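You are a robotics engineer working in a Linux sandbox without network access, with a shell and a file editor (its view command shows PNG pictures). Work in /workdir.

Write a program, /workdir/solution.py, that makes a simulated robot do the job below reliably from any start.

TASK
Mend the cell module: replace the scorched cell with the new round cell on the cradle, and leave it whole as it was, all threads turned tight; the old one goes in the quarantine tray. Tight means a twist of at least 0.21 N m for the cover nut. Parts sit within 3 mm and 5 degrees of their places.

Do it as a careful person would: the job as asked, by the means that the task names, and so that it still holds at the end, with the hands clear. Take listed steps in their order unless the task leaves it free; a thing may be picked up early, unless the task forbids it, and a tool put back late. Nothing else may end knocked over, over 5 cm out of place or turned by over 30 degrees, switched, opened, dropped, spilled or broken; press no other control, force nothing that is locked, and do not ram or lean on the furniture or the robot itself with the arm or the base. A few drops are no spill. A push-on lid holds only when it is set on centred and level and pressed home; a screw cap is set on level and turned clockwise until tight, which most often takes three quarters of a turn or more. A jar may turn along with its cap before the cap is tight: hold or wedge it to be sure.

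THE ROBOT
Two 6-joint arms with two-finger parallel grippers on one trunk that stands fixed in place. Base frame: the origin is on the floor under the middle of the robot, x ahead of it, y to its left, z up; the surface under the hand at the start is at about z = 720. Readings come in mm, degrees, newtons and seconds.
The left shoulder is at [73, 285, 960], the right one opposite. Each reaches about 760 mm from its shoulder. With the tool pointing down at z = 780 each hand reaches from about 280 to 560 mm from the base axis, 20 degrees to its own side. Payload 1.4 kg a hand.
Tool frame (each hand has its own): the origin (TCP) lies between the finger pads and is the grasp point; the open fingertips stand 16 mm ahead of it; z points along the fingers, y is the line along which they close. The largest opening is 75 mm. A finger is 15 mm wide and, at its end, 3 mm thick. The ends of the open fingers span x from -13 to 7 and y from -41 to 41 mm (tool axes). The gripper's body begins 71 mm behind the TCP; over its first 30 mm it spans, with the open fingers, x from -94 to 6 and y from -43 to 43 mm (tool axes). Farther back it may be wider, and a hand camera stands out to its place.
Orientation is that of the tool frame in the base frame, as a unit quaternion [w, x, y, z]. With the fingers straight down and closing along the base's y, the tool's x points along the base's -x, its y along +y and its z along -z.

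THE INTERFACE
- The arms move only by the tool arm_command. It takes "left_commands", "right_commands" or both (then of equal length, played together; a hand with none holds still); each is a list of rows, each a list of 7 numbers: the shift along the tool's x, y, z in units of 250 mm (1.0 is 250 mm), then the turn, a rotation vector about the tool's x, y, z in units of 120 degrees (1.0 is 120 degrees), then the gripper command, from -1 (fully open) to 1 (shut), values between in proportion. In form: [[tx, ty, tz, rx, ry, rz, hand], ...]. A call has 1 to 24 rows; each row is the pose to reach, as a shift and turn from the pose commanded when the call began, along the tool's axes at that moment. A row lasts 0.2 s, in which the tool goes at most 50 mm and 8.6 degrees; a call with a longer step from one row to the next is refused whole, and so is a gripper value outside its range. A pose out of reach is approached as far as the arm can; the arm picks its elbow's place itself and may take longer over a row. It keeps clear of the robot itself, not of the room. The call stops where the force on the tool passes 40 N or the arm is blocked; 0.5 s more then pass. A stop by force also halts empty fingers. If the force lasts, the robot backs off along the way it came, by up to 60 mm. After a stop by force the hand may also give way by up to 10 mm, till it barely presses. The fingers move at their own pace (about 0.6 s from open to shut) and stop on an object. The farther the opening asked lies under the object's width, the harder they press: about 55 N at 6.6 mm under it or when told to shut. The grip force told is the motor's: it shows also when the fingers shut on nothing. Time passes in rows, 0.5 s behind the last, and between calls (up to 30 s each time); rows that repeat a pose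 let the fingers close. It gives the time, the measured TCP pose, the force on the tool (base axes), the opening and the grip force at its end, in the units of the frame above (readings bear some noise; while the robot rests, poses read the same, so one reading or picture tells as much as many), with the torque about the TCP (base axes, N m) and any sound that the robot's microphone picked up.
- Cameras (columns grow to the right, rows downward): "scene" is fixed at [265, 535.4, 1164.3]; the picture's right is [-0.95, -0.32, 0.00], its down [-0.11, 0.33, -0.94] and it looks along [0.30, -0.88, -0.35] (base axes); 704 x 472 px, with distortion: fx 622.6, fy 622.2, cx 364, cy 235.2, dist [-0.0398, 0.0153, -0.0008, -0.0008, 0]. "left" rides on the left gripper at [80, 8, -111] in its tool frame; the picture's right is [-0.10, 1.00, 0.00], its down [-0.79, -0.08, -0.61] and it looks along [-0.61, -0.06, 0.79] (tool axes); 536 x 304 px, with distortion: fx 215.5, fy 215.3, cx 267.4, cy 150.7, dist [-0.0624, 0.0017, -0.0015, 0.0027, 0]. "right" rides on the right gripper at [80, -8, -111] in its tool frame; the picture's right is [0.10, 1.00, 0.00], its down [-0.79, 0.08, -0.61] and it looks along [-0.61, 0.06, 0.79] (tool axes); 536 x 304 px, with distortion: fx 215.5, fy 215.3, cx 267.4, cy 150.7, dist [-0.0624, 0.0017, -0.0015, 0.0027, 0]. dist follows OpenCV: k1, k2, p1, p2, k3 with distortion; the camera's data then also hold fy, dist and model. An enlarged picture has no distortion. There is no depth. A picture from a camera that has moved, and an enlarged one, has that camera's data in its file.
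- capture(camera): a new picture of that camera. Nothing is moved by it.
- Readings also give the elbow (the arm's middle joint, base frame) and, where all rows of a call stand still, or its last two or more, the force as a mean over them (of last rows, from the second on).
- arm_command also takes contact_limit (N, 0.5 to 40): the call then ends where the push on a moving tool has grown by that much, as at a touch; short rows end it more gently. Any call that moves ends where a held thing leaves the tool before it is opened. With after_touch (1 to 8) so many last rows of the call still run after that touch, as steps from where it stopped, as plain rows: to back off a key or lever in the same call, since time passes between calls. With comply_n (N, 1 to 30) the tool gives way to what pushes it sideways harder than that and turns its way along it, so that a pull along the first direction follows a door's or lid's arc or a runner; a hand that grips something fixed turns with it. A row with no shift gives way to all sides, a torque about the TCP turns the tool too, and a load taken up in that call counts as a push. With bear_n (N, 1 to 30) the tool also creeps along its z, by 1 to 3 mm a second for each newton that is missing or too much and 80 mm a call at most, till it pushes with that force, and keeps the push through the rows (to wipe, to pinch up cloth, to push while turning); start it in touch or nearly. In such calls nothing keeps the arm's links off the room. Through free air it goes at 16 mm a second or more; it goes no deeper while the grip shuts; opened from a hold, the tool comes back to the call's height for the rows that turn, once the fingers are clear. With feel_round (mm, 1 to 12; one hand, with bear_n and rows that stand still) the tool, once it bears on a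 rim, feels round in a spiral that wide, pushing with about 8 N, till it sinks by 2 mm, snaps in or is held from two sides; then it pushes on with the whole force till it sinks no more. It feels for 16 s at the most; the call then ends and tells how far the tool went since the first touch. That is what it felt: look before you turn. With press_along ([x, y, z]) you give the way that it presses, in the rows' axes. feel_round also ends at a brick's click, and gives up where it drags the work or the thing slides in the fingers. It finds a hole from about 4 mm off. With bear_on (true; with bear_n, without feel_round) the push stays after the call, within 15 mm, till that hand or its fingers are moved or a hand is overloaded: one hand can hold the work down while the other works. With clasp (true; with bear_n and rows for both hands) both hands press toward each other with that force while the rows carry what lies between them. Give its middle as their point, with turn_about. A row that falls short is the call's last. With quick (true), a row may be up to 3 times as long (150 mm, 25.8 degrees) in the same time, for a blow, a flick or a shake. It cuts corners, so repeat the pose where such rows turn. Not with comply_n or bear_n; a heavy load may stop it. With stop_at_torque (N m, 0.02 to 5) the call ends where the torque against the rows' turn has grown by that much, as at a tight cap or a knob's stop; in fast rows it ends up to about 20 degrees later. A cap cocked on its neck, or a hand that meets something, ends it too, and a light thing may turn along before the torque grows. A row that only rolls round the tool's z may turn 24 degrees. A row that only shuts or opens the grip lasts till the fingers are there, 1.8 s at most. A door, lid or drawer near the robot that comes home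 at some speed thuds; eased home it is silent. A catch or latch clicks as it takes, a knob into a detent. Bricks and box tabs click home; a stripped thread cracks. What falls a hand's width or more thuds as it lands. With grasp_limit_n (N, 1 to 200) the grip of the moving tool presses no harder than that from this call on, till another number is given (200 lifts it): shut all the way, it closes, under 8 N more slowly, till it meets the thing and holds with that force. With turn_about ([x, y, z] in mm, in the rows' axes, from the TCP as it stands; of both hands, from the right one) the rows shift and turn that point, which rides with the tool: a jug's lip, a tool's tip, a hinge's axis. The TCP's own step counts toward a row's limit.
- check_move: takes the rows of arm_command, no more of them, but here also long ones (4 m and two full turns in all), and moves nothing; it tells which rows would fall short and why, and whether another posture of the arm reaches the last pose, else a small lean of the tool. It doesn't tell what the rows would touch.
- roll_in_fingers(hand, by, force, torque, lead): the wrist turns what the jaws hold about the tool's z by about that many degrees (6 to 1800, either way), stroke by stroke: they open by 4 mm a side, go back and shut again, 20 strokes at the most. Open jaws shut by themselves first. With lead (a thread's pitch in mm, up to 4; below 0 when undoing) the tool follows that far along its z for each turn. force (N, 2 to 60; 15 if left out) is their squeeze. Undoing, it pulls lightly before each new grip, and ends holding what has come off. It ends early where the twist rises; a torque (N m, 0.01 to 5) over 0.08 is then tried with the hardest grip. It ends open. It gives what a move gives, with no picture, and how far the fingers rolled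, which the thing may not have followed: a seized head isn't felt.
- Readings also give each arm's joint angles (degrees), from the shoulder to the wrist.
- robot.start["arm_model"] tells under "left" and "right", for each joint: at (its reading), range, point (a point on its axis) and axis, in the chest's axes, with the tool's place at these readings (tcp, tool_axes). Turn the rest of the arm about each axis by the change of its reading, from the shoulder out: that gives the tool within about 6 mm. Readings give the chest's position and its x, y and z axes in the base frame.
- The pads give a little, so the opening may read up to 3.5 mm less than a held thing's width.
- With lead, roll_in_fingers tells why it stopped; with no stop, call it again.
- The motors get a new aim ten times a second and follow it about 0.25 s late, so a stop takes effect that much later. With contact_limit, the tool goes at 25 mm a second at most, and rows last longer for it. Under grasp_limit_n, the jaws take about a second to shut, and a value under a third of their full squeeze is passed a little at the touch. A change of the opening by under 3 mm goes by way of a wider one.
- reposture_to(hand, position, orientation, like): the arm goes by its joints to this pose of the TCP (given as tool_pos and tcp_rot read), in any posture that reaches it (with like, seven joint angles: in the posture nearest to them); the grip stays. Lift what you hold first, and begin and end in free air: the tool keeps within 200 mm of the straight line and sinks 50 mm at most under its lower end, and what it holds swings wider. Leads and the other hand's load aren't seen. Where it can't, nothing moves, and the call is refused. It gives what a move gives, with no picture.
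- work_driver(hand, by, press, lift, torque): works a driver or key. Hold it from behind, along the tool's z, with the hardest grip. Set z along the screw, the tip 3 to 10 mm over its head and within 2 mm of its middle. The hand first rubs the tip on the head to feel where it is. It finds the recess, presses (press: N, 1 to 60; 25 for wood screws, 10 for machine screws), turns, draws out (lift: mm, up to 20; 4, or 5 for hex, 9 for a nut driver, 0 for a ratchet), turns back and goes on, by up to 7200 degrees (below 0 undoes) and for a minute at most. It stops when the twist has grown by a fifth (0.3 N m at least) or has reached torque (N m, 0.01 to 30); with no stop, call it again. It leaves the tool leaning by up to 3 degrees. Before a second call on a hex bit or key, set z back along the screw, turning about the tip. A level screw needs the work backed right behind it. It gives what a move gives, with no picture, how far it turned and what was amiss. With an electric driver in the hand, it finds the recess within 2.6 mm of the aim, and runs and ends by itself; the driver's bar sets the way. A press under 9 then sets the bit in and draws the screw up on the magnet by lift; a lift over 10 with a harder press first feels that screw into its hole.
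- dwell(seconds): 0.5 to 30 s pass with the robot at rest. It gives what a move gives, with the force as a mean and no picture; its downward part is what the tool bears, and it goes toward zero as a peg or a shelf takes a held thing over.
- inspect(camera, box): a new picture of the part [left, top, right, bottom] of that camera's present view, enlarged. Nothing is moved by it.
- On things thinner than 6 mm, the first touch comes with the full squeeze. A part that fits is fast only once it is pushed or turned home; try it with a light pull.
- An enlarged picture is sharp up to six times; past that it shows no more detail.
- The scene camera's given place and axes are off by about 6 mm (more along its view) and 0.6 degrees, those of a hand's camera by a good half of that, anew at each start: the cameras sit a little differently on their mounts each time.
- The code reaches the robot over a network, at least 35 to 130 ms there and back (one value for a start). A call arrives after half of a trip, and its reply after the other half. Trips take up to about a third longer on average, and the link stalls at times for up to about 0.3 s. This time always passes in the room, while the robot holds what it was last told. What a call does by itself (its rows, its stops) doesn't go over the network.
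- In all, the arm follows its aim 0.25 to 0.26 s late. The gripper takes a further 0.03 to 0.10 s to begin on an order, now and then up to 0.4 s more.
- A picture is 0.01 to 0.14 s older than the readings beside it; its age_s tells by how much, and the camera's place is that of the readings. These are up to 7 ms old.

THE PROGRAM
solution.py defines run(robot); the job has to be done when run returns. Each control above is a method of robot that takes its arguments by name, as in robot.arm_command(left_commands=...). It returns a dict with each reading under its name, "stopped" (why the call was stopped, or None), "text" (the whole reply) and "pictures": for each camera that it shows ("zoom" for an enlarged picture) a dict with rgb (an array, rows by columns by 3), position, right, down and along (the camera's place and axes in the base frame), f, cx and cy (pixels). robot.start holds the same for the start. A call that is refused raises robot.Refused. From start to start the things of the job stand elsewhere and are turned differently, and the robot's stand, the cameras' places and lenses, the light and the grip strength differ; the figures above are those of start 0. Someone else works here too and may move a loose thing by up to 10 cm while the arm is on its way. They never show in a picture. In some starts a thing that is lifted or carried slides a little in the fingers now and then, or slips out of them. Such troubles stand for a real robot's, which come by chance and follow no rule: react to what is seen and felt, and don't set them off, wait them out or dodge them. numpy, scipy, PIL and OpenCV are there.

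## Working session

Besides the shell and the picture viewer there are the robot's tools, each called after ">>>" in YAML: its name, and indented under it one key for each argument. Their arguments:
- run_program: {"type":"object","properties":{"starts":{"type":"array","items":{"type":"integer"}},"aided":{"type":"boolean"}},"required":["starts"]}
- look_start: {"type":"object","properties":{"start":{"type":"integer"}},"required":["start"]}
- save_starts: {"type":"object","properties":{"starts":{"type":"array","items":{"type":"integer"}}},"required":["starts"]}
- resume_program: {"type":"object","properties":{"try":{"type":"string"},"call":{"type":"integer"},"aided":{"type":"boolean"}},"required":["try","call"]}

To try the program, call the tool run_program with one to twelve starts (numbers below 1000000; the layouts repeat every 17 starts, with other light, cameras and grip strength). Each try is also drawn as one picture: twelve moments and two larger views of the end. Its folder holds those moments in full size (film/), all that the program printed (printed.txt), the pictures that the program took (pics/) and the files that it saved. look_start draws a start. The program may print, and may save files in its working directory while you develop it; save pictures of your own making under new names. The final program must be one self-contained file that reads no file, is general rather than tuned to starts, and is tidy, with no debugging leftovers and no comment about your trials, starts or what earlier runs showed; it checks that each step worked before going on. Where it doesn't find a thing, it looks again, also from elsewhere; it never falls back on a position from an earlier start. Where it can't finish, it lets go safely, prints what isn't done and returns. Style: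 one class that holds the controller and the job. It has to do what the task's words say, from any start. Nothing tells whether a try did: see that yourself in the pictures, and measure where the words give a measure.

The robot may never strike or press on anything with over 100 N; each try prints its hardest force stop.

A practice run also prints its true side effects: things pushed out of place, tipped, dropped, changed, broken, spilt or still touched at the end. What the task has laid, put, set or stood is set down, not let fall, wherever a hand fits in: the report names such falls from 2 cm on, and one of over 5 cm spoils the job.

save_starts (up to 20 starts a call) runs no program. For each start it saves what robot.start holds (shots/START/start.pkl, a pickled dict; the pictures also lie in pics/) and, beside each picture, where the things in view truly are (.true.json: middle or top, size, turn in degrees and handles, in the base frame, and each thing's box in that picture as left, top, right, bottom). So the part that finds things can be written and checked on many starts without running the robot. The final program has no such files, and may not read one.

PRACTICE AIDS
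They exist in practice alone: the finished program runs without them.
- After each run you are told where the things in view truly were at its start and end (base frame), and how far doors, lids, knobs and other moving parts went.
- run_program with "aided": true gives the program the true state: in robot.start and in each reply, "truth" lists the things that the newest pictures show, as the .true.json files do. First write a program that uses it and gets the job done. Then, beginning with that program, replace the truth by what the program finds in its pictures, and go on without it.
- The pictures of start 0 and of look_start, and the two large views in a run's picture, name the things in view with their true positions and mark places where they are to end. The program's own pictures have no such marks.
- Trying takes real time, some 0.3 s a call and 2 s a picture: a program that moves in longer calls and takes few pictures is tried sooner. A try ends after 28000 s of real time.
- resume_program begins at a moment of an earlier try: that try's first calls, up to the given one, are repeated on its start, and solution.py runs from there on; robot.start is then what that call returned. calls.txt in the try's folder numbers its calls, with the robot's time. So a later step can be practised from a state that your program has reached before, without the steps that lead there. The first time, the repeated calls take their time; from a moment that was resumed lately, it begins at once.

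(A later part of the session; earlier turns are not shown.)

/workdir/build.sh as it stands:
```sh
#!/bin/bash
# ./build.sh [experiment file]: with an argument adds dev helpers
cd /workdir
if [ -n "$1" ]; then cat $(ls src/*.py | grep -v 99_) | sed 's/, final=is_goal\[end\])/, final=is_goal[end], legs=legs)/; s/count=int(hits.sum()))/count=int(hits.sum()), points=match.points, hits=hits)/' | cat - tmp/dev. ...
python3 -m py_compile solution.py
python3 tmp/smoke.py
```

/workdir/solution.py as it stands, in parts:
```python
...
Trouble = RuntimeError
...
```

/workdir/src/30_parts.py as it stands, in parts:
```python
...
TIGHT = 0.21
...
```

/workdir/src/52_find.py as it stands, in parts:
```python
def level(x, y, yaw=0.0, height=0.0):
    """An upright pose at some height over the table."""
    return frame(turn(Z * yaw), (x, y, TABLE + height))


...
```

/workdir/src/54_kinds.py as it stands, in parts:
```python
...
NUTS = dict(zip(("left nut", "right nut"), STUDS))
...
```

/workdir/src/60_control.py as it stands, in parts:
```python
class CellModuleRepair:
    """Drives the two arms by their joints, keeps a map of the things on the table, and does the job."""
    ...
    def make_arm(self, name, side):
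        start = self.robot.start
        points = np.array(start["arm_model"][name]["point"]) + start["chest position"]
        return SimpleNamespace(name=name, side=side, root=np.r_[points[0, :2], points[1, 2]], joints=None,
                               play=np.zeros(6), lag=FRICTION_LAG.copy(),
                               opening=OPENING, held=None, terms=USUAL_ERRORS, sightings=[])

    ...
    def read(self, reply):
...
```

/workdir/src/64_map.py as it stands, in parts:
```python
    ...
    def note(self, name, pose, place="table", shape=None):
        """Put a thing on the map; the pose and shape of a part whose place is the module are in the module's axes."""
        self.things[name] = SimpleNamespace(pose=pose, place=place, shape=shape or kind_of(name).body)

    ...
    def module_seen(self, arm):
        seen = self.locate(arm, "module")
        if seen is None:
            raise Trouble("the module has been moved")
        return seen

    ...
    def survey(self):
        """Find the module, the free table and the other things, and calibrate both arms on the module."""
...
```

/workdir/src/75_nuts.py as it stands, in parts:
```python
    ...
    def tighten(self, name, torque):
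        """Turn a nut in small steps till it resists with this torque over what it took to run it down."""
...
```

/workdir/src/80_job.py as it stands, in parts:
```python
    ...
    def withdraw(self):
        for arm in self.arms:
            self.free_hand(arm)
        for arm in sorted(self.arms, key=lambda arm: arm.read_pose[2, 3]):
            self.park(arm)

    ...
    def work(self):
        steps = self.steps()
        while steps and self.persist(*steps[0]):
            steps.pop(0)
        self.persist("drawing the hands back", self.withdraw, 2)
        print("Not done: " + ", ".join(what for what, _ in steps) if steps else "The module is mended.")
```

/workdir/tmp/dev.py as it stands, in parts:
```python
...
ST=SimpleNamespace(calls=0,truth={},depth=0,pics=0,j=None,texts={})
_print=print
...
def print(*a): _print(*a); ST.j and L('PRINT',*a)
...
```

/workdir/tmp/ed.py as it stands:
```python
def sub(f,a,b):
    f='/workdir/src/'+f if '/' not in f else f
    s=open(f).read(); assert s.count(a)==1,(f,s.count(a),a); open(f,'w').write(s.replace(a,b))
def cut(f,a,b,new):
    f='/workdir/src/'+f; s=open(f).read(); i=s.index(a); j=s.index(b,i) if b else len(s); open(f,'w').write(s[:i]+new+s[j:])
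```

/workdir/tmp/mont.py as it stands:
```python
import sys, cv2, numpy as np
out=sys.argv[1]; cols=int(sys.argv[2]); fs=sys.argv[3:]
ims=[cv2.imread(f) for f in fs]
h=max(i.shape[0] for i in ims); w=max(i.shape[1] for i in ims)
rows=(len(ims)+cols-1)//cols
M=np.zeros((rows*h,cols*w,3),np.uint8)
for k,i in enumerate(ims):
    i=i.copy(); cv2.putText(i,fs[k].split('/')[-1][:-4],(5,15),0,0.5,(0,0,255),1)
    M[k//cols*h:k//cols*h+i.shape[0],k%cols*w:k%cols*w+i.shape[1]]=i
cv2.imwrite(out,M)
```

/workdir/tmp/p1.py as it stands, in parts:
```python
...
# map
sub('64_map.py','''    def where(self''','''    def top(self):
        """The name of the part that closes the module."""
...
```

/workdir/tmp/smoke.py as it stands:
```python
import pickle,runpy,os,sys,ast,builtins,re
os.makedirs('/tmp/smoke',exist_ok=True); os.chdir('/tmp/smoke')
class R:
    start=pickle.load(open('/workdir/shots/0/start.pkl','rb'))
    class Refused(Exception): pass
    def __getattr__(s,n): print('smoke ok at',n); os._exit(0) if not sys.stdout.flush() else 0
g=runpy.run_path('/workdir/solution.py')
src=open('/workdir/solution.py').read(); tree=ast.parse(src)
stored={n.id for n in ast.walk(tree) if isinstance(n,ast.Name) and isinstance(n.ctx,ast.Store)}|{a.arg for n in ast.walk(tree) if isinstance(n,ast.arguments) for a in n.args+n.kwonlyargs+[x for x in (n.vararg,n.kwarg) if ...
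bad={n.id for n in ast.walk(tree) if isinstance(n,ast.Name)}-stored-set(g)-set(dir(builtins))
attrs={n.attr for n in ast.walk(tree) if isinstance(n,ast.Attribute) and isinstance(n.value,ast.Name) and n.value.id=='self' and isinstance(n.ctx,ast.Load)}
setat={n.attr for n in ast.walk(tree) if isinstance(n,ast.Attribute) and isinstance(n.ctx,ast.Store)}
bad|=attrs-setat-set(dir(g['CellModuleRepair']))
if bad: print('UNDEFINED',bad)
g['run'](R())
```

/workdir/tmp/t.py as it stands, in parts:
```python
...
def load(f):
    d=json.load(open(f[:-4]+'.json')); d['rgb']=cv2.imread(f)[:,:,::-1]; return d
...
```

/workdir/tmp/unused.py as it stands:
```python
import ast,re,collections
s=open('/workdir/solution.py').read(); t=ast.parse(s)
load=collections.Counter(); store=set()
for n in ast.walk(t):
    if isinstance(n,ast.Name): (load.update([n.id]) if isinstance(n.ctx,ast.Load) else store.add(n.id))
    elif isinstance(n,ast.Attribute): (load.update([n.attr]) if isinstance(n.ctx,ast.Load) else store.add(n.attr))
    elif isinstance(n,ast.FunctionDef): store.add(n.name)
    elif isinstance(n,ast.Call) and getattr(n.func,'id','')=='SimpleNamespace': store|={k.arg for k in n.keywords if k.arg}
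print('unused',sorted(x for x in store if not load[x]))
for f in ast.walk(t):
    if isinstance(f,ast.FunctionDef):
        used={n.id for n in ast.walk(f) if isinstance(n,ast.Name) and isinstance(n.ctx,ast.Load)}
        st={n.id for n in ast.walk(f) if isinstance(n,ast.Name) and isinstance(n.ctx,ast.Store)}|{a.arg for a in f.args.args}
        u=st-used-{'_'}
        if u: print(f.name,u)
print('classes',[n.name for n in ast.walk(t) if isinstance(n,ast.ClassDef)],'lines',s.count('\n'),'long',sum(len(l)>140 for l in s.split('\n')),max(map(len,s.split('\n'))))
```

>>> run_program:
  starts: [91,92,93,94,95,96,97,98,99,100,101,102]

```text
start 91: the program ran to its end; ended at 1493 s after 743 calls; force stops 0; side effects: none; picture: runs/062_start91/film.png
truly, at the start (base frame, mm): module base middle [553.0, 195.0, 776.0], turned -99.0 degrees; round cell middle [562.0, 250.0, 765.0], turned -99.0 degrees; round cell middle [551.0, 176.0, 765.0], turned -99.0 degrees; round cell middle [545.0, 139.0, 765.0], turned -99.0 degrees; round cell middle [674.0, -140.0, 741.0], turned 0.0 degrees; cell comb middle [553.0, 195.0, 798.0], turned -99.0 degrees; module cover middle [553.0, 195.0, 814.0], turned -99.0 degrees; cover nut middle [568.0, 287.0, 833.0], turned -99.0 degrees; cover nut middle [539.0, 102.0, 833.0], turned -99.0 degrees; scorched cell middle [556.0, 213.0, 765.0], turned -99.0 degrees; bin top [675.0, 355.0, 724.0], turned -90.0 degrees; quarantine tray middle [675.0, 355.0, 737.0], turned -90.0 degrees
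truly, at the end (base frame, mm): module base middle [549.0, 194.0, 776.0], turned -98.0 degrees; round cell middle [557.0, 250.0, 765.0], turned -101.0 degrees; round cell middle [547.0, 176.0, 765.0], turned -98.0 degrees; round cell middle [542.0, 139.0, 765.0], turned -98.0 degrees; round cell middle [552.0, 213.0, 765.0], turned -54.0 degrees; cell comb middle [550.0, 194.0, 798.0], turned -98.0 degrees; module cover middle [550.0, 195.0, 814.0], turned -98.0 degrees; cover nut middle [562.0, 287.0, 833.0], turned -63.0 degrees; cover nut middle [536.0, 101.0, 833.0], turned -140.0 degrees; scorched cell middle [682.0, 354.0, 759.0], turned -10.0 degrees; bin top [675.0, 355.0, 724.0], turned -90.0 degrees
The module is mended.

start 92: the program ran to its end; ended at 1807 s after 849 calls; force stops 0; side effects: none; picture: runs/062_start92/film.png
truly, at the start (base frame, mm): module base middle [551.0, 154.0, 776.0], turned -128.0 degrees; round cell middle [586.0, 199.0, 765.0], turned -128.0 degrees; round cell middle [540.0, 139.0, 765.0], turned -128.0 degrees; round cell middle [517.0, 110.0, 765.0], turned -128.0 degrees; round cell middle [664.0, -82.0, 741.0], turned -29.0 degrees; cell comb middle [551.0, 154.0, 798.0], turned -128.0 degrees; module cover middle [551.0, 154.0, 814.0], turned -128.0 degrees; cover nut middle [609.0, 228.0, 833.0], turned -128.0 degrees; cover nut middle [494.0, 80.0, 833.0], turned -128.0 degrees; scorched cell middle [563.0, 169.0, 765.0], turned -128.0 degrees; bin top [625.0, 355.0, 724.0], turned -90.0 degrees; quarantine tray middle [625.0, 355.0, 737.0], turned -90.0 degrees
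truly, at the end (base frame, mm): module base middle [544.0, 159.0, 776.0], turned -127.0 degrees; round cell middle [579.0, 204.0, 765.0], turned -127.0 degrees; round cell middle [533.0, 144.0, 765.0], turned -127.0 degrees; round cell middle [511.0, 114.0, 765.0], turned -127.0 degrees; round cell middle [556.0, 174.0, 765.0], turned -118.0 degrees; cell comb middle [546.0, 159.0, 798.0], turned -127.0 degrees; module cover middle [545.0, 159.0, 814.0], turned -127.0 degrees; cover nut middle [601.0, 234.0, 833.0], turned -90.0 degrees; cover nut middle [488.0, 84.0, 833.0], turned 20.0 degrees; scorched cell middle [630.0, 353.0, 759.0], turned -170.0 degrees; bin top [625.0, 355.0, 724.0], turned -90.0 degrees; quarantine tray middle [625.0, 355.0, 737.0], turned -90.0 degrees
Trouble with fitting the new cell: the fingers missed the new cell
Trouble with putting the right nut back: the module has been moved
The module is mended.

start 93: the program ran to its end; ended at 1890 s after 884 calls; force stops 0; side effects: none; picture: runs/062_start93/film.png
truly, at the start (base frame, mm): module base middle [517.0, 73.0, 776.0], turned -67.0 degrees; round cell middle [495.0, 124.0, 765.0], turned -67.0 degrees; round cell middle [525.0, 55.0, 765.0], turned -67.0 degrees; round cell middle [539.0, 21.0, 765.0], turned -67.0 degrees; round cell middle [670.0, -166.0, 741.0], turned 3.0 degrees; cell comb middle [517.0, 73.0, 798.0], turned -67.0 degrees; module cover middle [517.0, 73.0, 814.0], turned -67.0 degrees; cover nut middle [481.0, 159.0, 833.0], turned -67.0 degrees; cover nut middle [554.0, -14.0, 833.0], turned -67.0 degrees; scorched cell middle [510.0, 90.0, 765.0], turned -67.0 degrees; bin top [671.0, 211.0, 724.0], turned 101.0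 degrees; quarantine tray middle [671.0, 211.0, 737.0], turned 101.0 degrees; cradle middle [670.0, -166.0, 726.0], turned -87.0 degrees
truly, at the end (base frame, mm): module base middle [511.0, 72.0, 776.0], turned -69.0 degrees; round cell middle [491.0, 125.0, 765.0], turned -69.0 degrees; round cell middle [518.0, 55.0, 765.0], turned -69.0 degrees; round cell middle [532.0, 20.0, 765.0], turned -69.0 degrees; round cell middle [505.0, 91.0, 765.0], turned -26.0 degrees; cell comb middle [512.0, 73.0, 798.0], turned -69.0 degrees; contact bridge middle [499.0, 107.0, 810.0], turned -69.0 degrees; contact bridge middle [525.0, 38.0, 810.0], turned -67.0 degrees; module cover middle [511.0, 72.0, 814.0], turned -70.0 degrees; cover nut middle [478.0, 160.0, 833.0], turned 130.0 degrees; cover nut middle [545.0, -16.0, 833.0], turned -148.0 degrees; scorched cell middle [668.0, 207.0, 759.0], turned -10.0 degrees; bin top [671.0, 211.0, 724.0], turned 101.0 degrees
Trouble with putting the lid back: the left arm was stopped on its way: stopped in row 1 (left hand): the held thing left the tool; the commanded pose is now the measured one
Trouble with putting the lid back: the left arm was stopped on its way: stopped in row 11 (left hand): the held thing left the tool; the commanded pose is now the measured one
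The module is mended.

start 94: the program ran to its end; ended at 1285 s after 684 calls; force stops 0; side effects: none; picture: runs/062_start94/film.png
truly, at the start (base frame, mm): module base middle [480.0, -46.0, 776.0], turned -86.0 degrees; round cell middle [477.0, 11.0, 765.0], turned -86.0 degrees; round cell middle [482.0, -64.0, 765.0], turned -86.0 degrees; round cell middle [484.0, -102.0, 765.0], turned -86.0 degrees; round cell middle [534.0, -323.0, 741.0], turned -38.0 degrees; cell comb middle [480.0, -46.0, 798.0], turned -86.0 degrees; module cover middle [480.0, -46.0, 814.0], turned -86.0 degrees; cover nut middle [474.0, 48.0, 833.0], turned -86.0 degrees; cover nut middle [487.0, -139.0, 833.0], turned -86.0 degrees; scorched cell middle [479.0, -27.0, 765.0], turned -86.0 degrees; bin top [680.0, 29.0, 724.0], turned -36.0 degrees; cradle middle [534.0, -323.0, 726.0], turned -128.0 degrees; quarantine tray middle [680.0, 29.0, 737.0], turned -36.0 degrees
truly, at the end (base frame, mm): module base middle [461.0, -47.0, 776.0], turned -88.0 degrees; round cell middle [459.0, 9.0, 765.0], turned -88.0 degrees; round cell middle [461.0, -65.0, 765.0], turned -88.0 degrees; round cell middle [462.0, -103.0, 765.0], turned -88.0 degrees; round cell middle [460.0, -28.0, 765.0], turned 41.0 degrees; cell comb middle [460.0, -46.0, 798.0], turned -88.0 degrees; module cover middle [461.0, -46.0, 814.0], turned -88.0 degrees; cover nut middle [458.0, 47.0, 833.0], turned 12.0 degrees; cover nut middle [464.0, -141.0, 833.0], turned 71.0 degrees; scorched cell middle [653.0, 33.0, 759.0], turned -26.0 degrees; bin top [680.0, 29.0, 724.0], turned -36.0 degrees; cradle middle [533.0, -322.0, 726.0], turned -128.0 degrees
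The module is mended.

start 95: the program ran to its end; ended at 1320 s after 678 calls; force stops 0; side effects: none; picture: runs/062_start95/film.png
truly, at the start (base frame, mm): module base middle [520.0, -217.0, 776.0], turned -64.0 degrees; round cell middle [495.0, -167.0, 765.0], turned -64.0 degrees; round cell middle [529.0, -234.0, 765.0], turned -64.0 degrees; round cell middle [545.0, -267.0, 765.0], turned -64.0 degrees; round cell middle [579.0, -400.0, 741.0], turned 8.0 degrees; cell comb middle [520.0, -217.0, 798.0], turned -64.0 degrees; module cover middle [520.0, -217.0, 814.0], turned -64.0 degrees; cover nut middle [562.0, -301.0, 833.0], turned -64.0 degrees; scorched cell middle [512.0, -200.0, 765.0], turned -64.0 degrees; bin top [553.0, 18.0, 724.0], turned -1.0 degrees; quarantine tray middle [553.0, 18.0, 737.0], turned -1.0 degrees; cradle middle [579.0, -400.0, 726.0], turned -82.0 degrees
truly, at the end (base frame, mm): module base middle [514.0, -220.0, 776.0], turned -62.0 degrees; round cell middle [487.0, -171.0, 765.0], turned -62.0 degrees; round cell middle [523.0, -236.0, 765.0], turned -61.0 degrees; round cell middle [541.0, -269.0, 765.0], turned -61.0 degrees; round cell middle [505.0, -203.0, 765.0], turned -144.0 degrees; cell comb middle [514.0, -219.0, 798.0], turned -62.0 degrees; module cover middle [515.0, -219.0, 814.0], turned -62.0 degrees; cover nut middle [470.0, -137.0, 833.0], turned 137.0 degrees; cover nut middle [559.0, -302.0, 833.0], turned 1.0 degrees; scorched cell middle [560.0, 20.0, 759.0], turned 28.0 degrees; bin top [553.0, 18.0, 724.0], turned -1.0 degrees; cradle middle [579.0, -400.0, 726.0], turned -82.0 degrees
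The module is mended.

start 96: the program ran to its end; ended at 1595 s after 730 calls; force stops 0; side effects: none; picture: runs/062_start96/film.png
truly, at the start (base frame, mm): module base middle [502.0, 111.0, 776.0], turned -73.0 degrees; round cell middle [485.0, 165.0, 765.0], turned -73.0 degrees; round cell middle [508.0, 94.0, 765.0], turned -73.0 degrees; round cell middle [519.0, 58.0, 765.0], turned -73.0 degrees; round cell middle [525.0, -306.0, 741.0], turned -11.0 degrees; cell comb middle [502.0, 111.0, 798.0], turned -73.0 degrees; module cover middle [502.0, 111.0, 814.0], turned -73.0 degrees; cover nut middle [474.0, 201.0, 833.0], turned -73.0 degrees; cover nut middle [530.0, 22.0, 833.0], turned -73.0 degrees; scorched cell middle [496.0, 129.0, 765.0], turned -73.0 degrees; bin top [625.0, 305.0, 724.0], turned -90.0 degrees; quarantine tray middle [625.0, 305.0, 737.0], turned -90.0 degrees; cradle middle [525.0, -306.0, 726.0], turned -101.0 degrees
truly, at the end (base frame, mm): module base middle [497.0, 109.0, 776.0], turned -72.0 degrees; round cell middle [479.0, 163.0, 765.0], turned -72.0 degrees; round cell middle [503.0, 92.0, 765.0], turned -71.0 degrees; round cell middle [515.0, 56.0, 765.0], turned -71.0 degrees; round cell middle [491.0, 127.0, 765.0], turned -22.0 degrees; cell comb middle [497.0, 109.0, 798.0], turned -71.0 degrees; module cover middle [497.0, 110.0, 814.0], turned -71.0 degrees; cover nut middle [468.0, 198.0, 834.0], turned 144.0 degrees; cover nut middle [526.0, 20.0, 833.0], turned 178.0 degrees; scorched cell middle [628.0, 304.0, 759.0], turned 0.0 degrees; bin top [625.0, 305.0, 724.0], turned -90.0 degrees; cradle middle [525.0, -306.0, 726.0], turned -101.0 degrees; quarantine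 tray middle [625.0, 305.0, 737.0], turned -90.0 degrees
The module is mended.

start 97: the program ran to its end; ended at 1389 s after 736 calls; force stops 0; side effects: none; picture: runs/062_start97/film.png
truly, at the start (base frame, mm): module base middle [472.0, 72.0, 776.0], turned -98.0 degrees; round cell middle [480.0, 128.0, 765.0], turned -98.0 degrees; round cell middle [470.0, 54.0, 765.0], turned -98.0 degrees; round cell middle [464.0, 17.0, 765.0], turned -98.0 degrees; round cell middle [614.0, -25.0, 741.0], turned 70.0 degrees; cell comb middle [472.0, 72.0, 798.0], turned -98.0 degrees; module cover middle [472.0, 72.0, 814.0], turned -98.0 degrees; cover nut middle [485.0, 166.0, 833.0], turned -98.0 degrees; cover nut middle [459.0, -21.0, 833.0], turned -98.0 degrees; scorched cell middle [475.0, 91.0, 765.0], turned -98.0 degrees; bin top [380.0, 264.0, 724.0], turned -165.0 degrees; quarantine tray middle [380.0, 264.0, 737.0], turned -165.0 degrees; cradle middle [614.0, -25.0, 726.0], turned -20.0 degrees
truly, at the end (base frame, mm): module base middle [467.0, 71.0, 776.0], turned -99.0 degrees; round cell middle [475.0, 125.0, 765.0], turned -99.0 degrees; round cell middle [464.0, 52.0, 765.0], turned -99.0 degrees; round cell middle [458.0, 15.0, 765.0], turned -98.0 degrees; round cell middle [470.0, 89.0, 765.0], turned -178.0 degrees; cell comb middle [467.0, 70.0, 798.0], turned -99.0 degrees; module cover middle [467.0, 70.0, 814.0], turned -99.0 degrees; cover nut middle [482.0, 163.0, 833.0], turned 102.0 degrees; cover nut middle [452.0, -22.0, 833.0], turned 28.0 degrees; scorched cell middle [381.0, 266.0, 759.0], turned -115.0 degrees; bin top [380.0, 264.0, 724.0], turned -165.0 degrees; quarantine tray middle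 [380.0, 264.0, 737.0], turned -165.0 degrees; leaflet middle [652.0, 331.0, 853.0], turned -53.0 degrees
Trouble with taking the left nut off: the module has been moved
Trouble with fitting the new cell: the right arm was stopped on its way: stopped in row 10 (right hand): the held thing left the tool; the commanded pose is now the measured one
The module is mended.

start 98: the program ran to its end; ended at 1503 s after 679 calls; force stops 0; side effects: none; picture: runs/062_start98/film.png
truly, at the start (base frame, mm): module base middle [489.0, 62.0, 776.0], turned -84.0 degrees; round cell middle [483.0, 118.0, 765.0], turned -84.0 degrees; round cell middle [491.0, 44.0, 765.0], turned -84.0 degrees; round cell middle [494.0, 6.0, 765.0], turned -84.0 degrees; round cell middle [653.0, -136.0, 741.0], turned -8.0 degrees; cell comb middle [489.0, 62.0, 798.0], turned -84.0 degrees; module cover middle [489.0, 62.0, 814.0], turned -84.0 degrees; cover nut middle [479.0, 156.0, 833.0], turned -84.0 degrees; cover nut middle [498.0, -31.0, 833.0], turned -84.0 degrees; scorched cell middle [487.0, 81.0, 765.0], turned -84.0 degrees; bin top [629.0, 172.0, 724.0], turned -67.0 degrees; quarantine tray middle [629.0, 172.0, 737.0], turned -67.0 degrees
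truly, at the end (base frame, mm): module base middle [489.0, 64.0, 776.0], turned -86.0 degrees; round cell middle [486.0, 119.0, 765.0], turned -87.0 degrees; round cell middle [490.0, 44.0, 765.0], turned -86.0 degrees; round cell middle [493.0, 7.0, 765.0], turned -88.0 degrees; round cell middle [488.0, 82.0, 765.0], turned -155.0 degrees; cell comb middle [489.0, 63.0, 798.0], turned -86.0 degrees; module cover middle [488.0, 63.0, 814.0], turned -86.0 degrees; cover nut middle [482.0, 157.0, 833.0], turned 102.0 degrees; cover nut middle [496.0, -30.0, 833.0], turned -105.0 degrees; scorched cell middle [634.0, 171.0, 759.0], turned -17.0 degrees; bin top [629.0, 172.0, 724.0], turned -67.0 degrees
The module is mended.

start 99: the program ran to its end; ended at 1281 s after 661 calls; force stops 0; side effects: none; picture: runs/062_start99/film.png
truly, at the start (base frame, mm): module base middle [462.0, -28.0, 776.0], turned -94.0 degrees; round cell middle [466.0, 28.0, 765.0], turned -94.0 degrees; round cell middle [460.0, -46.0, 765.0], turned -94.0 degrees; round cell middle [457.0, -84.0, 765.0], turned -94.0 degrees; round cell middle [672.0, 64.0, 741.0], turned 48.0 degrees; cell comb middle [462.0, -28.0, 798.0], turned -94.0 degrees; module cover middle [462.0, -28.0, 814.0], turned -94.0 degrees; cover nut middle [469.0, 66.0, 833.0], turned -94.0 degrees; cover nut middle [454.0, -122.0, 833.0], turned -94.0 degrees; scorched cell middle [463.0, -9.0, 765.0], turned -94.0 degrees; bin top [356.0, 238.0, 724.0], turned -60.0 degrees; quarantine tray middle [356.0, 238.0, 737.0], turned -60.0 degrees; leaflet middle [564.0, 331.0, 853.0], turned -45.0 degrees; cradle middle [672.0, 64.0, 726.0], turned -42.0 degrees
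truly, at the end (base frame, mm): module base middle [460.0, -29.0, 776.0], turned -96.0 degrees; round cell middle [466.0, 27.0, 765.0], turned -96.0 degrees; round cell middle [459.0, -47.0, 765.0], turned -96.0 degrees; round cell middle [455.0, -85.0, 765.0], turned -95.0 degrees; round cell middle [463.0, -10.0, 765.0], turned 73.0 degrees; cell comb middle [461.0, -29.0, 798.0], turned -96.0 degrees; module cover middle [461.0, -29.0, 814.0], turned -96.0 degrees; cover nut middle [469.0, 65.0, 833.0], turned 99.0 degrees; cover nut middle [451.0, -122.0, 833.0], turned 23.0 degrees; scorched cell middle [356.0, 242.0, 759.0], turned 69.0 degrees; bin top [357.0, 238.0, 724.0], turned -60.0 degrees; quarantine tray middle [357.0, 238.0, 737.0], turned -60.0 degrees; leaflet middle [564.0, 331.0, 853.0], turned -45.0 degrees
The module is mended.

start 100: the program ran to its end; ended at 1564 s after 699 calls; force stops 0; side effects: none; picture: runs/062_start100/film.png
truly, at the start (base frame, mm): module base middle [504.0, 50.0, 776.0], turned -70.0 degrees; round cell middle [484.0, 103.0, 765.0], turned -70.0 degrees; round cell middle [510.0, 32.0, 765.0], turned -70.0 degrees; round cell middle [523.0, -3.0, 765.0], turned -70.0 degrees; round cell middle [554.0, -198.0, 741.0], turned 32.0 degrees; cell comb middle [504.0, 50.0, 798.0], turned -70.0 degrees; module cover middle [504.0, 50.0, 814.0], turned -70.0 degrees; cover nut middle [471.0, 138.0, 833.0], turned -70.0 degrees; cover nut middle [537.0, -38.0, 833.0], turned -70.0 degrees; scorched cell middle [497.0, 67.0, 765.0], turned -70.0 degrees; bin top [653.0, 126.0, 724.0], turned -96.0 degrees; cradle middle [554.0, -198.0, 726.0], turned -58.0 degrees; quarantine tray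 middle [653.0, 126.0, 737.0], turned -96.0 degrees
truly, at the end (base frame, mm): module base middle [498.0, 50.0, 776.0], turned -69.0 degrees; round cell middle [478.0, 102.0, 765.0], turned -70.0 degrees; round cell middle [505.0, 32.0, 765.0], turned -69.0 degrees; round cell middle [518.0, -3.0, 765.0], turned -69.0 degrees; round cell middle [492.0, 67.0, 765.0], turned -30.0 degrees; cell comb middle [499.0, 49.0, 798.0], turned -69.0 degrees; module cover middle [498.0, 49.0, 814.0], turned -69.0 degrees; cover nut middle [464.0, 137.0, 833.0], turned 152.0 degrees; cover nut middle [532.0, -38.0, 833.0], turned -138.0 degrees; scorched cell middle [659.0, 125.0, 759.0], turned -24.0 degrees; bin top [653.0, 126.0, 724.0], turned -96.0 degrees; cradle middle [555.0, -197.0, 726.0], turned -59.0 degrees
The module is mended.

start 101: the program ran to its end; ended at 1389 s after 700 calls; force stops 0; side effects: none; picture: runs/062_start101/film.png
truly, at the start (base frame, mm): module base middle [457.0, 121.0, 776.0], turned -48.0 degrees; round cell middle [419.0, 163.0, 765.0], turned -48.0 degrees; round cell middle [469.0, 108.0, 765.0], turned -48.0 degrees; round cell middle [495.0, 80.0, 765.0], turned -48.0 degrees; round cell middle [576.0, -266.0, 741.0], turned 28.0 degrees; cell comb middle [457.0, 121.0, 798.0], turned -48.0 degrees; module cover middle [457.0, 121.0, 814.0], turned -48.0 degrees; cover nut middle [393.0, 191.0, 833.0], turned -48.0 degrees; cover nut middle [520.0, 52.0, 833.0], turned -48.0 degrees; scorched cell middle [444.0, 135.0, 765.0], turned -48.0 degrees; bin top [625.0, 305.0, 724.0], turned -90.0 degrees; quarantine tray middle [625.0, 305.0, 737.0], turned -90.0 degrees
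truly, at the end (base frame, mm): module base middle [450.0, 117.0, 776.0], turned -46.0 degrees; round cell middle [412.0, 158.0, 765.0], turned -47.0 degrees; round cell middle [463.0, 104.0, 765.0], turned -46.0 degrees; round cell middle [489.0, 77.0, 765.0], turned -46.0 degrees; round cell middle [437.0, 131.0, 765.0], turned 43.0 degrees; cell comb middle [450.0, 117.0, 798.0], turned -46.0 degrees; module cover middle [450.0, 118.0, 814.0], turned -46.0 degrees; cover nut middle [385.0, 185.0, 833.0], turned 153.0 degrees; cover nut middle [516.0, 50.0, 833.0], turned -21.0 degrees; scorched cell middle [629.0, 307.0, 759.0], turned -1.0 degrees; bin top [625.0, 305.0, 724.0], turned -90.0 degrees; quarantine tray middle [625.0, 305.0, 737.0], turned -90.0 degrees; cradle middle [576.0, -266.0, 726.0], turned -62.0 degrees
Trouble with tightening the right nut: the module has been moved
The module is mended.

start 102: the program ran to its end; ended at 1253 s after 624 calls; force stops 0; side effects: none; picture: runs/062_start102/film.png
truly, at the start (base frame, mm): module base middle [480.0, -216.0, 776.0], turned -123.0 degrees; round cell middle [511.0, -168.0, 765.0], turned -123.0 degrees; round cell middle [470.0, -231.0, 765.0], turned -123.0 degrees; round cell middle [450.0, -263.0, 765.0], turned -123.0 degrees; round cell middle [631.0, -333.0, 741.0], turned 16.0 degrees; cell comb middle [480.0, -216.0, 798.0], turned -123.0 degrees; module cover middle [480.0, -216.0, 814.0], turned -123.0 degrees; cover nut middle [531.0, -137.0, 833.0], turned -123.0 degrees; cover nut middle [429.0, -295.0, 833.0], turned -123.0 degrees; scorched cell middle [490.0, -200.0, 765.0], turned -123.0 degrees; bin top [590.0, -23.0, 724.0], turned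 -162.0 degrees; quarantine tray middle [590.0, -23.0, 737.0], turned -162.0 degrees
truly, at the end (base frame, mm): module base middle [479.0, -214.0, 776.0], turned -123.0 degrees; round cell middle [509.0, -167.0, 765.0], turned -123.0 degrees; round cell middle [468.0, -230.0, 765.0], turned -123.0 degrees; round cell middle [448.0, -262.0, 765.0], turned -123.0 degrees; round cell middle [488.0, -199.0, 765.0], turned 5.0 degrees; cell comb middle [479.0, -214.0, 798.0], turned -123.0 degrees; module cover middle [479.0, -214.0, 814.0], turned -123.0 degrees; cover nut middle [530.0, -135.0, 833.0], turned 38.0 degrees; cover nut middle [428.0, -293.0, 833.0], turned 6.0 degrees; scorched cell middle [596.0, -22.0, 759.0], turned -152.0 degrees; bin top [590.0, -23.0, 724.0], turned -162.0 degrees; cradle middle [632.0, -333.0, 726.0], turned -73.0 degrees
The module is mended.
```

```bash
cd /workdir && tail -3 runs/062_start96/calls.txt; sed -n 80,140p tmp/dev.py | cut -c1-220; cat > tmp/e8.py <<'E'
def run(robot):
    j=CellModuleRepair(robot); ST.j=j
    robot.dwell(seconds=0.5)
    j.map_table=lambda views: j.note('tray', level(625,305,-90))
    j.survey()
    sweep=j.sweep
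    def logged(work,yaw,opening=None,**k):
        sweep(work,yaw,opening,**k)
        if not opening: _print(work.name,'hand heading %.1f'%work.yaw,'Mz %.2f'%work.arm.moment[2])
    j.sweep=logged
    for name in NUTS: j.tighten(name,1.6*TIGHT)
    j.withdraw()
E
./build.sh tmp/e8.py
```

```text
728 1589.8 s arm_command
729 1591.2 s arm_command
730 1595.3 s arm_command
        if hasattr(v,'rise'): return 'w(%s %.0f %.0f..%.0f r%.2f)'%(fmt(v.arm),between(v.grasp.pose[:3,2],-Z),getattr(v,'low',0),getattr(v,'high',0),v.rise)
        if hasattr(v,'support'): return 'fit(%.2f %d %s)'%(v.support,v.count,fmt(v.pose))
        return 'ns'
    if isinstance(v,(float,np.floating)): return '%.1f'%v
    if isinstance(v,tuple): return '('+' '.join(fmt(x) for x in v if not(isinstance(x,np.ndarray) and x.ndim==1))+')'
    if isinstance(v,list) : return '[%d]'%len(v)
    if callable(v): return ''
    return str(v)[:40]
def wrap_method(name,after=None,enter=False):
    f=getattr(CellModuleRepair,name)
    @functools.wraps(f)
    def g(self,*a,**k):
        ST.j=self
        if enter: L(name+'>',*map(fmt,a)); ST.depth+=1
        c=ST.calls
        try: r=f(self,*a,**k)
        finally: ST.depth-=enter
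        x=after(self,r,*a,**k) if after else ''
        if x is not None and (not enter or r is not None or x): L(name,*([] if enter else [fmt(v) for v in a if not(isinstance(v,np.ndarray))]),'=',fmt(r),x,'(%d)'%(ST.calls-c))
        return r
    setattr(CellModuleRepair,name,g)
_read=CellModuleRepair.read
def read(self,reply):
    for arm in self.arms:
        if f"{arm.name}_tool_pos" in reply: arm.squeeze=reply[f"{arm.name}_gripper_force"]; arm.force=np.array(reply[f"{arm.name}_wrist_force"],float)
    return _read(self,reply)
CellModuleRepair.read=read
_call=CellModuleRepair.call
def call(self,control,**k):
    ST.calls+=1; ST.j=self
    try: r=_call(self,control,**k)
    except self.robot.Refused as e: ST.calls-=1; L('REFUSED',control,e); raise
    self.now=r.get('time_s',getattr(self,'now',0))
    if r.get('truth'): ST.truth=truth_things(r['truth'])
    for n in ('module base','quarantine tray','cradle','leaflet'):
        for t in ST.truth.get(n,[]):
            v=np.r_[t['centre'],t['yaw'],t['tilt']]; old=ST.__dict__.setdefault('was',{}).setdefault(n,v)
            if np.abs(v-old).max()>2.5: L('MOVED',n,old,'->',v); ST.was[n]=v
    if r.get('stopped'): L('STOPPED',r['stopped'])
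    for l in r['text'].split('\n'):
        if l and not l.startswith(('left_','right_','chest','time_s','truth')) and 'allow a turn' not in l and 'of its own' not in l:
            key=re.sub(r'[-0-9.]+','#',l)[:70]; n=ST.texts[key]=ST.texts.get(key,0)+1
            if l!='taken' and (n<3 or any(w in l for w in ('sound','heard','thud','click','crack','commanded','short'))): L('TEXT',l[:300])
    return r
CellModuleRepair.call=call
_fit=fit_edges
def fit_edges(view,*a,**k):
    f=_fit(view,*a,**k); view.__dict__.setdefault('fits',[]).append(f); ST.view=view; return f
def shot(j,tag):
    v=ST.view; f=max(v.fits,key=lambda f:f.count*f.support); v.fits=[]
    draw(v,f,'v%03d_%s.jpg'%(ST.calls,tag.replace(' ','_'))); del v.fits
    keep(v,'%d %s'%(ST.calls,tag),pose=f.pose); return '[%.2f %d]'%(f.support,f.count)
def keep(v,tag,**k):
    d=dict(vars(v)); d['rgb']=np.round(v.rgb).astype('u1')
    with open('views.pkl','ab') as f: pickle.dump([(tag,d,k)],f)
    return v
TN={'comb':'cell comb','cover':'module cover','left bridge':'contact bridge','right bridge':'contact bridge','module':'module base','lid':'module cover','tray':'quarantine tray','new cell':'round cell','old cell':'scorch
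def true_of(name,p):
    T=ST.truth.get(TN[name])
    if not T: return ''
    t=min(T,key=lambda t:norm(np.array(t['centre'])-p)); return 'T%s y%s t%s'%(t['centre'],t['yaw'],t['tilt'])
smoke ok at dwell
```

>>> resume_program:
  try: "062_start96"
  call: 730
  aided: true

```text
start 96: the program crashed; ended at 1595 s after 0 calls; force stops 0; side effects: none; picture: runs/063_start96/film.png
truly, at the start (base frame, mm): module base middle [502.0, 111.0, 776.0], turned -73.0 degrees; round cell middle [485.0, 165.0, 765.0], turned -73.0 degrees; round cell middle [508.0, 94.0, 765.0], turned -73.0 degrees; round cell middle [519.0, 58.0, 765.0], turned -73.0 degrees; round cell middle [525.0, -306.0, 741.0], turned -11.0 degrees; cell comb middle [502.0, 111.0, 798.0], turned -73.0 degrees; module cover middle [502.0, 111.0, 814.0], turned -73.0 degrees; cover nut middle [474.0, 201.0, 833.0], turned -73.0 degrees; cover nut middle [530.0, 22.0, 833.0], turned -73.0 degrees; scorched cell middle [496.0, 129.0, 765.0], turned -73.0 degrees; bin top [625.0, 305.0, 724.0], turned -90.0 degrees; quarantine tray middle [625.0, 305.0, 737.0], turned -90.0 degrees; cradle middle [525.0, -306.0, 726.0], turned -101.0 degrees
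truly, at the end (base frame, mm): module base middle [497.0, 109.0, 776.0], turned -72.0 degrees; round cell middle [479.0, 163.0, 765.0], turned -72.0 degrees; round cell middle [503.0, 92.0, 765.0], turned -71.0 degrees; round cell middle [515.0, 56.0, 765.0], turned -71.0 degrees; round cell middle [491.0, 127.0, 765.0], turned -22.0 degrees; cell comb middle [497.0, 109.0, 798.0], turned -71.0 degrees; module cover middle [497.0, 110.0, 814.0], turned -71.0 degrees; cover nut middle [468.0, 198.0, 834.0], turned 144.0 degrees; cover nut middle [526.0, 20.0, 833.0], turned 178.0 degrees; scorched cell middle [628.0, 304.0, 759.0], turned 0.0 degrees; bin top [625.0, 305.0, 724.0], turned -90.0 degrees; cradle middle [525.0, -306.0, 726.0], turned -101.0 degrees; quarantine tray middle [625.0, 305.0, 737.0], turned -90.0 degrees
Traceback (most recent call last):
  File "solution.py", line 2581, in run
    j=CellModuleRepair(robot); ST.j=j
  File "solution.py", line 937, in __init__
    arm.lens = make_view(robot.start["pictures"][arm.name])
                         ~~~~~~~~~~~~~~~~~~~~~~~^^^^^^^^^^
KeyError: 'left'
```

```bash
cd /workdir && python3 - <<'E'
s=open('tmp/e8.py').read()
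s=s.replace('''    j=CellModuleRepair(robot); ST.j=j
    robot.dwell(seconds=0.5)
''','''    import glob
    start=dict(robot.dwell(seconds=0.5))
    start['arm_model']=robot.start.get('arm_model') or pickle.load(open(sorted(glob.glob('/workdir/shots/11/start.pkl') or glob.glob('/workdir/shots/*/start.pkl'))[0],'rb'))['arm_model']
    start.setdefault('chest position',robot.start['chest position'])
    start['pictures']={n:robot.capture(camera=n)['pictures'][n] for n in ('left','right')}
    class Proxy:
        def __getattr__(self,k): return getattr(robot,k)
    p=Proxy(); p.start=start
    j=CellModuleRepair(p); ST.j=j
''')
open('tmp/e8.py','w').write(s)
import pickle,glob
for f in sorted(glob.glob('shots/*/start.pkl'))[:4]:
    st=pickle.load(open(f,'rb')); print(f,st['arm_model']['left']['point'][:2],st['chest position'])
E
./build.sh tmp/e8.py; ls shots
```

```text
shots/0/start.pkl [[60.0, 300.0, -40.9], [73.4, 285.2, 0.0]] [0.0, 0.2, 960.0]
shots/1/start.pkl [[60.0, 300.0, -40.9], [74.4, 286.1, 0.0]] [-0.0, -0.1, 959.9]
shots/10/start.pkl [[60.0, 300.0, -40.9], [73.7, 285.4, 0.0]] [-0.2, -0.0, 960.1]
shots/11/start.pkl [[60.0, 300.0, -40.9], [78.3, 291.8, 0.0]] [-0.0, 0.0, 960.1]
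UNDEFINED {'glob'}
smoke ok at dwell
0
1
10
11
12
13
14
15
16
2
3
4
5
6
7
8
9
```

>>> resume_program:
  try: "062_start96"
  call: 730
  aided: true

```text
start 96: the program ran to its end; ended at 1803 s after 95 calls; force stops 0; side effects: none; picture: runs/064_start96/film.png
truly, at the start (base frame, mm): module base middle [502.0, 111.0, 776.0], turned -73.0 degrees; round cell middle [485.0, 165.0, 765.0], turned -73.0 degrees; round cell middle [508.0, 94.0, 765.0], turned -73.0 degrees; round cell middle [519.0, 58.0, 765.0], turned -73.0 degrees; round cell middle [525.0, -306.0, 741.0], turned -11.0 degrees; cell comb middle [502.0, 111.0, 798.0], turned -73.0 degrees; module cover middle [502.0, 111.0, 814.0], turned -73.0 degrees; cover nut middle [474.0, 201.0, 833.0], turned -73.0 degrees; cover nut middle [530.0, 22.0, 833.0], turned -73.0 degrees; scorched cell middle [496.0, 129.0, 765.0], turned -73.0 degrees; bin top [625.0, 305.0, 724.0], turned -90.0 degrees; quarantine tray middle [625.0, 305.0, 737.0], turned -90.0 degrees; cradle middle [525.0, -306.0, 726.0], turned -101.0 degrees
truly, at the end (base frame, mm): module base middle [497.0, 109.0, 776.0], turned -72.0 degrees; round cell middle [479.0, 163.0, 765.0], turned -72.0 degrees; round cell middle [503.0, 92.0, 765.0], turned -71.0 degrees; round cell middle [515.0, 56.0, 765.0], turned -71.0 degrees; round cell middle [491.0, 127.0, 765.0], turned -22.0 degrees; cell comb middle [497.0, 109.0, 798.0], turned -71.0 degrees; module cover middle [497.0, 110.0, 814.0], turned -71.0 degrees; cover nut middle [468.0, 198.0, 834.0], turned 140.0 degrees; cover nut middle [526.0, 19.0, 833.0], turned 170.0 degrees; scorched cell middle [628.0, 304.0, 759.0], turned 0.0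 degrees; bin top [625.0, 305.0, 724.0], turned -90.0 degrees; cradle middle [525.0, -306.0, 726.0], turned -101.0 degrees; quarantine tray middle [625.0, 305.0, 737.0], turned -90.0 degrees
left nut hand heading 94.1 Mz 0.44
left nut hand heading 91.6 Mz 0.56
left nut hand heading 89.1 Mz 0.64
right nut hand heading 37.1 Mz 0.44
right nut hand heading 34.6 Mz 0.52
right nut hand heading 32.1 Mz 0.42
right nut hand heading 28.5 Mz 0.51
right nut hand heading 25.5 Mz 0.59
```

```bash
cd /workdir && cp old/solution_062.py solution.py && cmp solution.py runs/062_start96/solution.py && for s in 92 97 101; do echo == $s; grep -n -E "capture|reposture" runs/062_start$s/calls.txt | awk '{printf "%s:%s:%s ", $1,$2,substr($4,1,4)}' | sed 's/[0-9]*:\([0-9]*:[0-9.]*:[a-z]*\)/\1/g'; echo; ls runs/062_start$s/pics | grep -E "(left|right).png" | tr '\n' ' '; echo; done
```

```text
== 92
1:0.8:repo 2:1.6:repo 7:9.8:capt 16:13.6:capt 25:19.1:capt 31:23.4:capt 40:27.9:capt 46:36.6:capt 49:40.6:capt 52:45.3:capt 55:49.6:capt 58:54.7:capt 61:59.8:capt 64:64.8:capt 67:70.4:capt 355:825.2:repo 357:827.2:repo 700:1539.0:repo 703:1543.8:repo 
000_left.png 000_right.png 008_right.png 017_right.png 027_right.png 034_right.png 043_right.png 051_left.png 054_left.png 058_left.png 061_left.png 065_right.png 069_right.png 072_right.png 077_right.png 
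== 97
1:0.8:repo 2:1.6:repo 7:9.3:capt 12:14.1:capt 15:17.9:capt 18:22.6:capt 21:27.0:capt 24:32.0:capt 27:37.5:capt 30:42.5:capt 33:48.3:capt 128:317.5:capt 133:324.2:capt 136:325.3:repo 138:327.3:repo 351:694.7:repo 353:696.7:repo 355:698.3:capt 474:897.1:capt 
000_left.png 000_right.png 008_left.png 014_left.png 017_left.png 021_left.png 024_left.png 028_right.png 032_right.png 036_right.png 040_right.png 156_left.png 162_left.png 398_right.png 522_left.png 
== 101
1:0.8:repo 2:1.5:repo 7:9.1:capt 11:13.6:capt 14:17.3:capt 17:21.7:capt 20:25.9:capt 23:30.9:capt 26:35.6:capt 29:40.5:capt 32:45.6:capt 587:1226.5:capt 591:1231.3:capt 594:1232.8:repo 596:1234.7:repo 
000_left.png 000_right.png 008_left.png 012_left.png 016_left.png 019_left.png 023_left.png 026_right.png 030_right.png 034_right.png 038_right.png 638_left.png 643_left.png 
```

```bash
cd /workdir && ls runs/062_start97/pics | grep png | awk -F_ '$1>=100 && $1<=170' | tr '\n' ' '; echo; ls runs/062_start101/pics | grep png | awk -F_ '$1>=615 && $1<=655' | tr '\n' ' '; echo; awk '$1>=690 && $1<=708' runs/062_start92/calls.txt | tr '\n' ';'; echo;  ls runs/062_start92/pics | grep png | awk -F_ '$1>=730 && $1<=790' | tr '\n' ' '; echo; awk '$1>=120 && $1<=142' runs/062_start97/calls.txt | tr '\n' ';'
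```

```text
101_zoom.png 123_zoom.png 132_zoom.png 141_zoom.png 150_zoom.png 155_zoom.png 156_left.png 158_zoom.png 159_zoom.png 162_left.png 163_zoom.png 164_zoom.png 170_zoom.png 
637_zoom.png 638_left.png 639_zoom.png 640_zoom.png 643_left.png 644_zoom.png 645_zoom.png 651_zoom.png 652_zoom.png 653_zoom.png 654_zoom.png 
690 1523.0 s arm_command;691 1528.4 s arm_command;692 1531.0 s arm_command;693 1531.1 s inspect;694 1533.1 s arm_command;695 1533.2 s inspect;696 1535.1 s arm_command;697 1536.1 s arm_command;698 1537.3 s arm_command;699 1537.4 s inspect;700 1539.0 s reposture_to;701 1540.2 s arm_command;702 1543.0 s arm_command;703 1543.8 s reposture_to;704 1545.0 s arm_command;705 1548.6 s arm_command;706 1548.7 s inspect;707 1553.0 s arm_command;708 1553.1 s inspect;
732_zoom.png 735_zoom.png 737_zoom.png 739_zoom.png 752_zoom.png 754_zoom.png 758_zoom.png 765_zoom.png 767_zoom.png 768_zoom.png 769_zoom.png 770_zoom.png 773_zoom.png 
120 307.0 s arm_command;121 311.0 s arm_command;122 311.1 s inspect;123 312.4 s arm_command;124 313.4 s arm_command;125 314.4 s arm_command;126 315.6 s arm_command;127 315.7 s inspect;128 317.5 s capture;129 317.6 s inspect;130 317.8 s inspect;131 323.3 s arm_command;132 324.1 s arm_command;133 324.2 s capture;134 324.3 s inspect;135 324.5 s inspect;136 325.3 s reposture_to;137 326.5 s arm_command;138 327.3 s reposture_to;139 328.3 s arm_command;140 331.9 s arm_command;141 332.0 s inspect;142 332.1 s inspect;
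```

```bash
cd /workdir && A=runs/062_start97/pics; B=runs/062_start101/pics; C=runs/062_start92/pics; python3 tmp/mont.py tmp/mm.png 3 $A/150_zoom.png $A/155_zoom.png $A/156_left.png $B/637_zoom.png $B/638_left.png $B/645_zoom.png $C/752_zoom.png $C/754_zoom.png $C/758_zoom.png
```

```text
(no output)
```

View /workdir/tmp/mm.png

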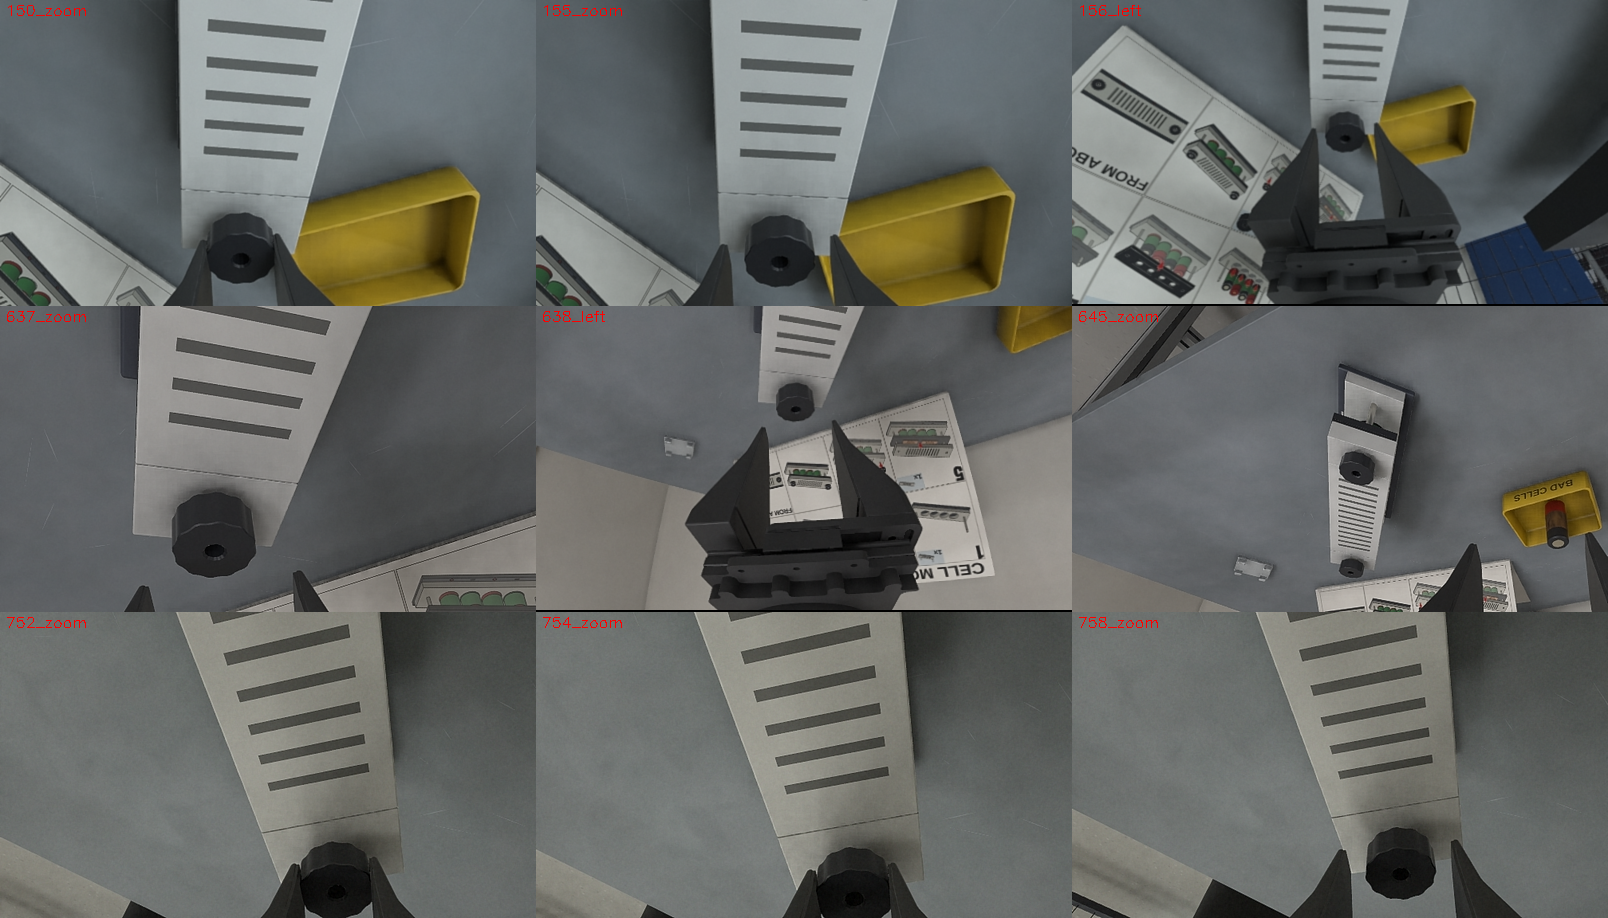

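```bash
cd /workdir && python3 - <<'E'
import sys; sys.path.insert(0,'tmp')
from ed import sub
sub('64_map.py','raise Trouble("the module has been moved")','raise Trouble("the module is not recognised at its place")')
E
./build.sh && python3 tmp/unused.py; diff old/solution_062.py solution.py; cp solution.py old/solution_065.py; rm -rf old/src_065; cp -r src old/src_065; python3 -c "print([s%17 for s in (103,104,105,106,107,500001,777777,31415,271828,900009,40415,8677)])"
```

```text
smoke ok at reposture_to
unused ['_', '__init__']
classes ['CellModuleRepair'] lines 2380 long 0 128
1442c1442
<             raise Trouble("the module has been moved")
---
>             raise Trouble("the module is not recognised at its place")
[1, 2, 3, 4, 5, 14, 10, 16, 15, 12, 6, 7]
```

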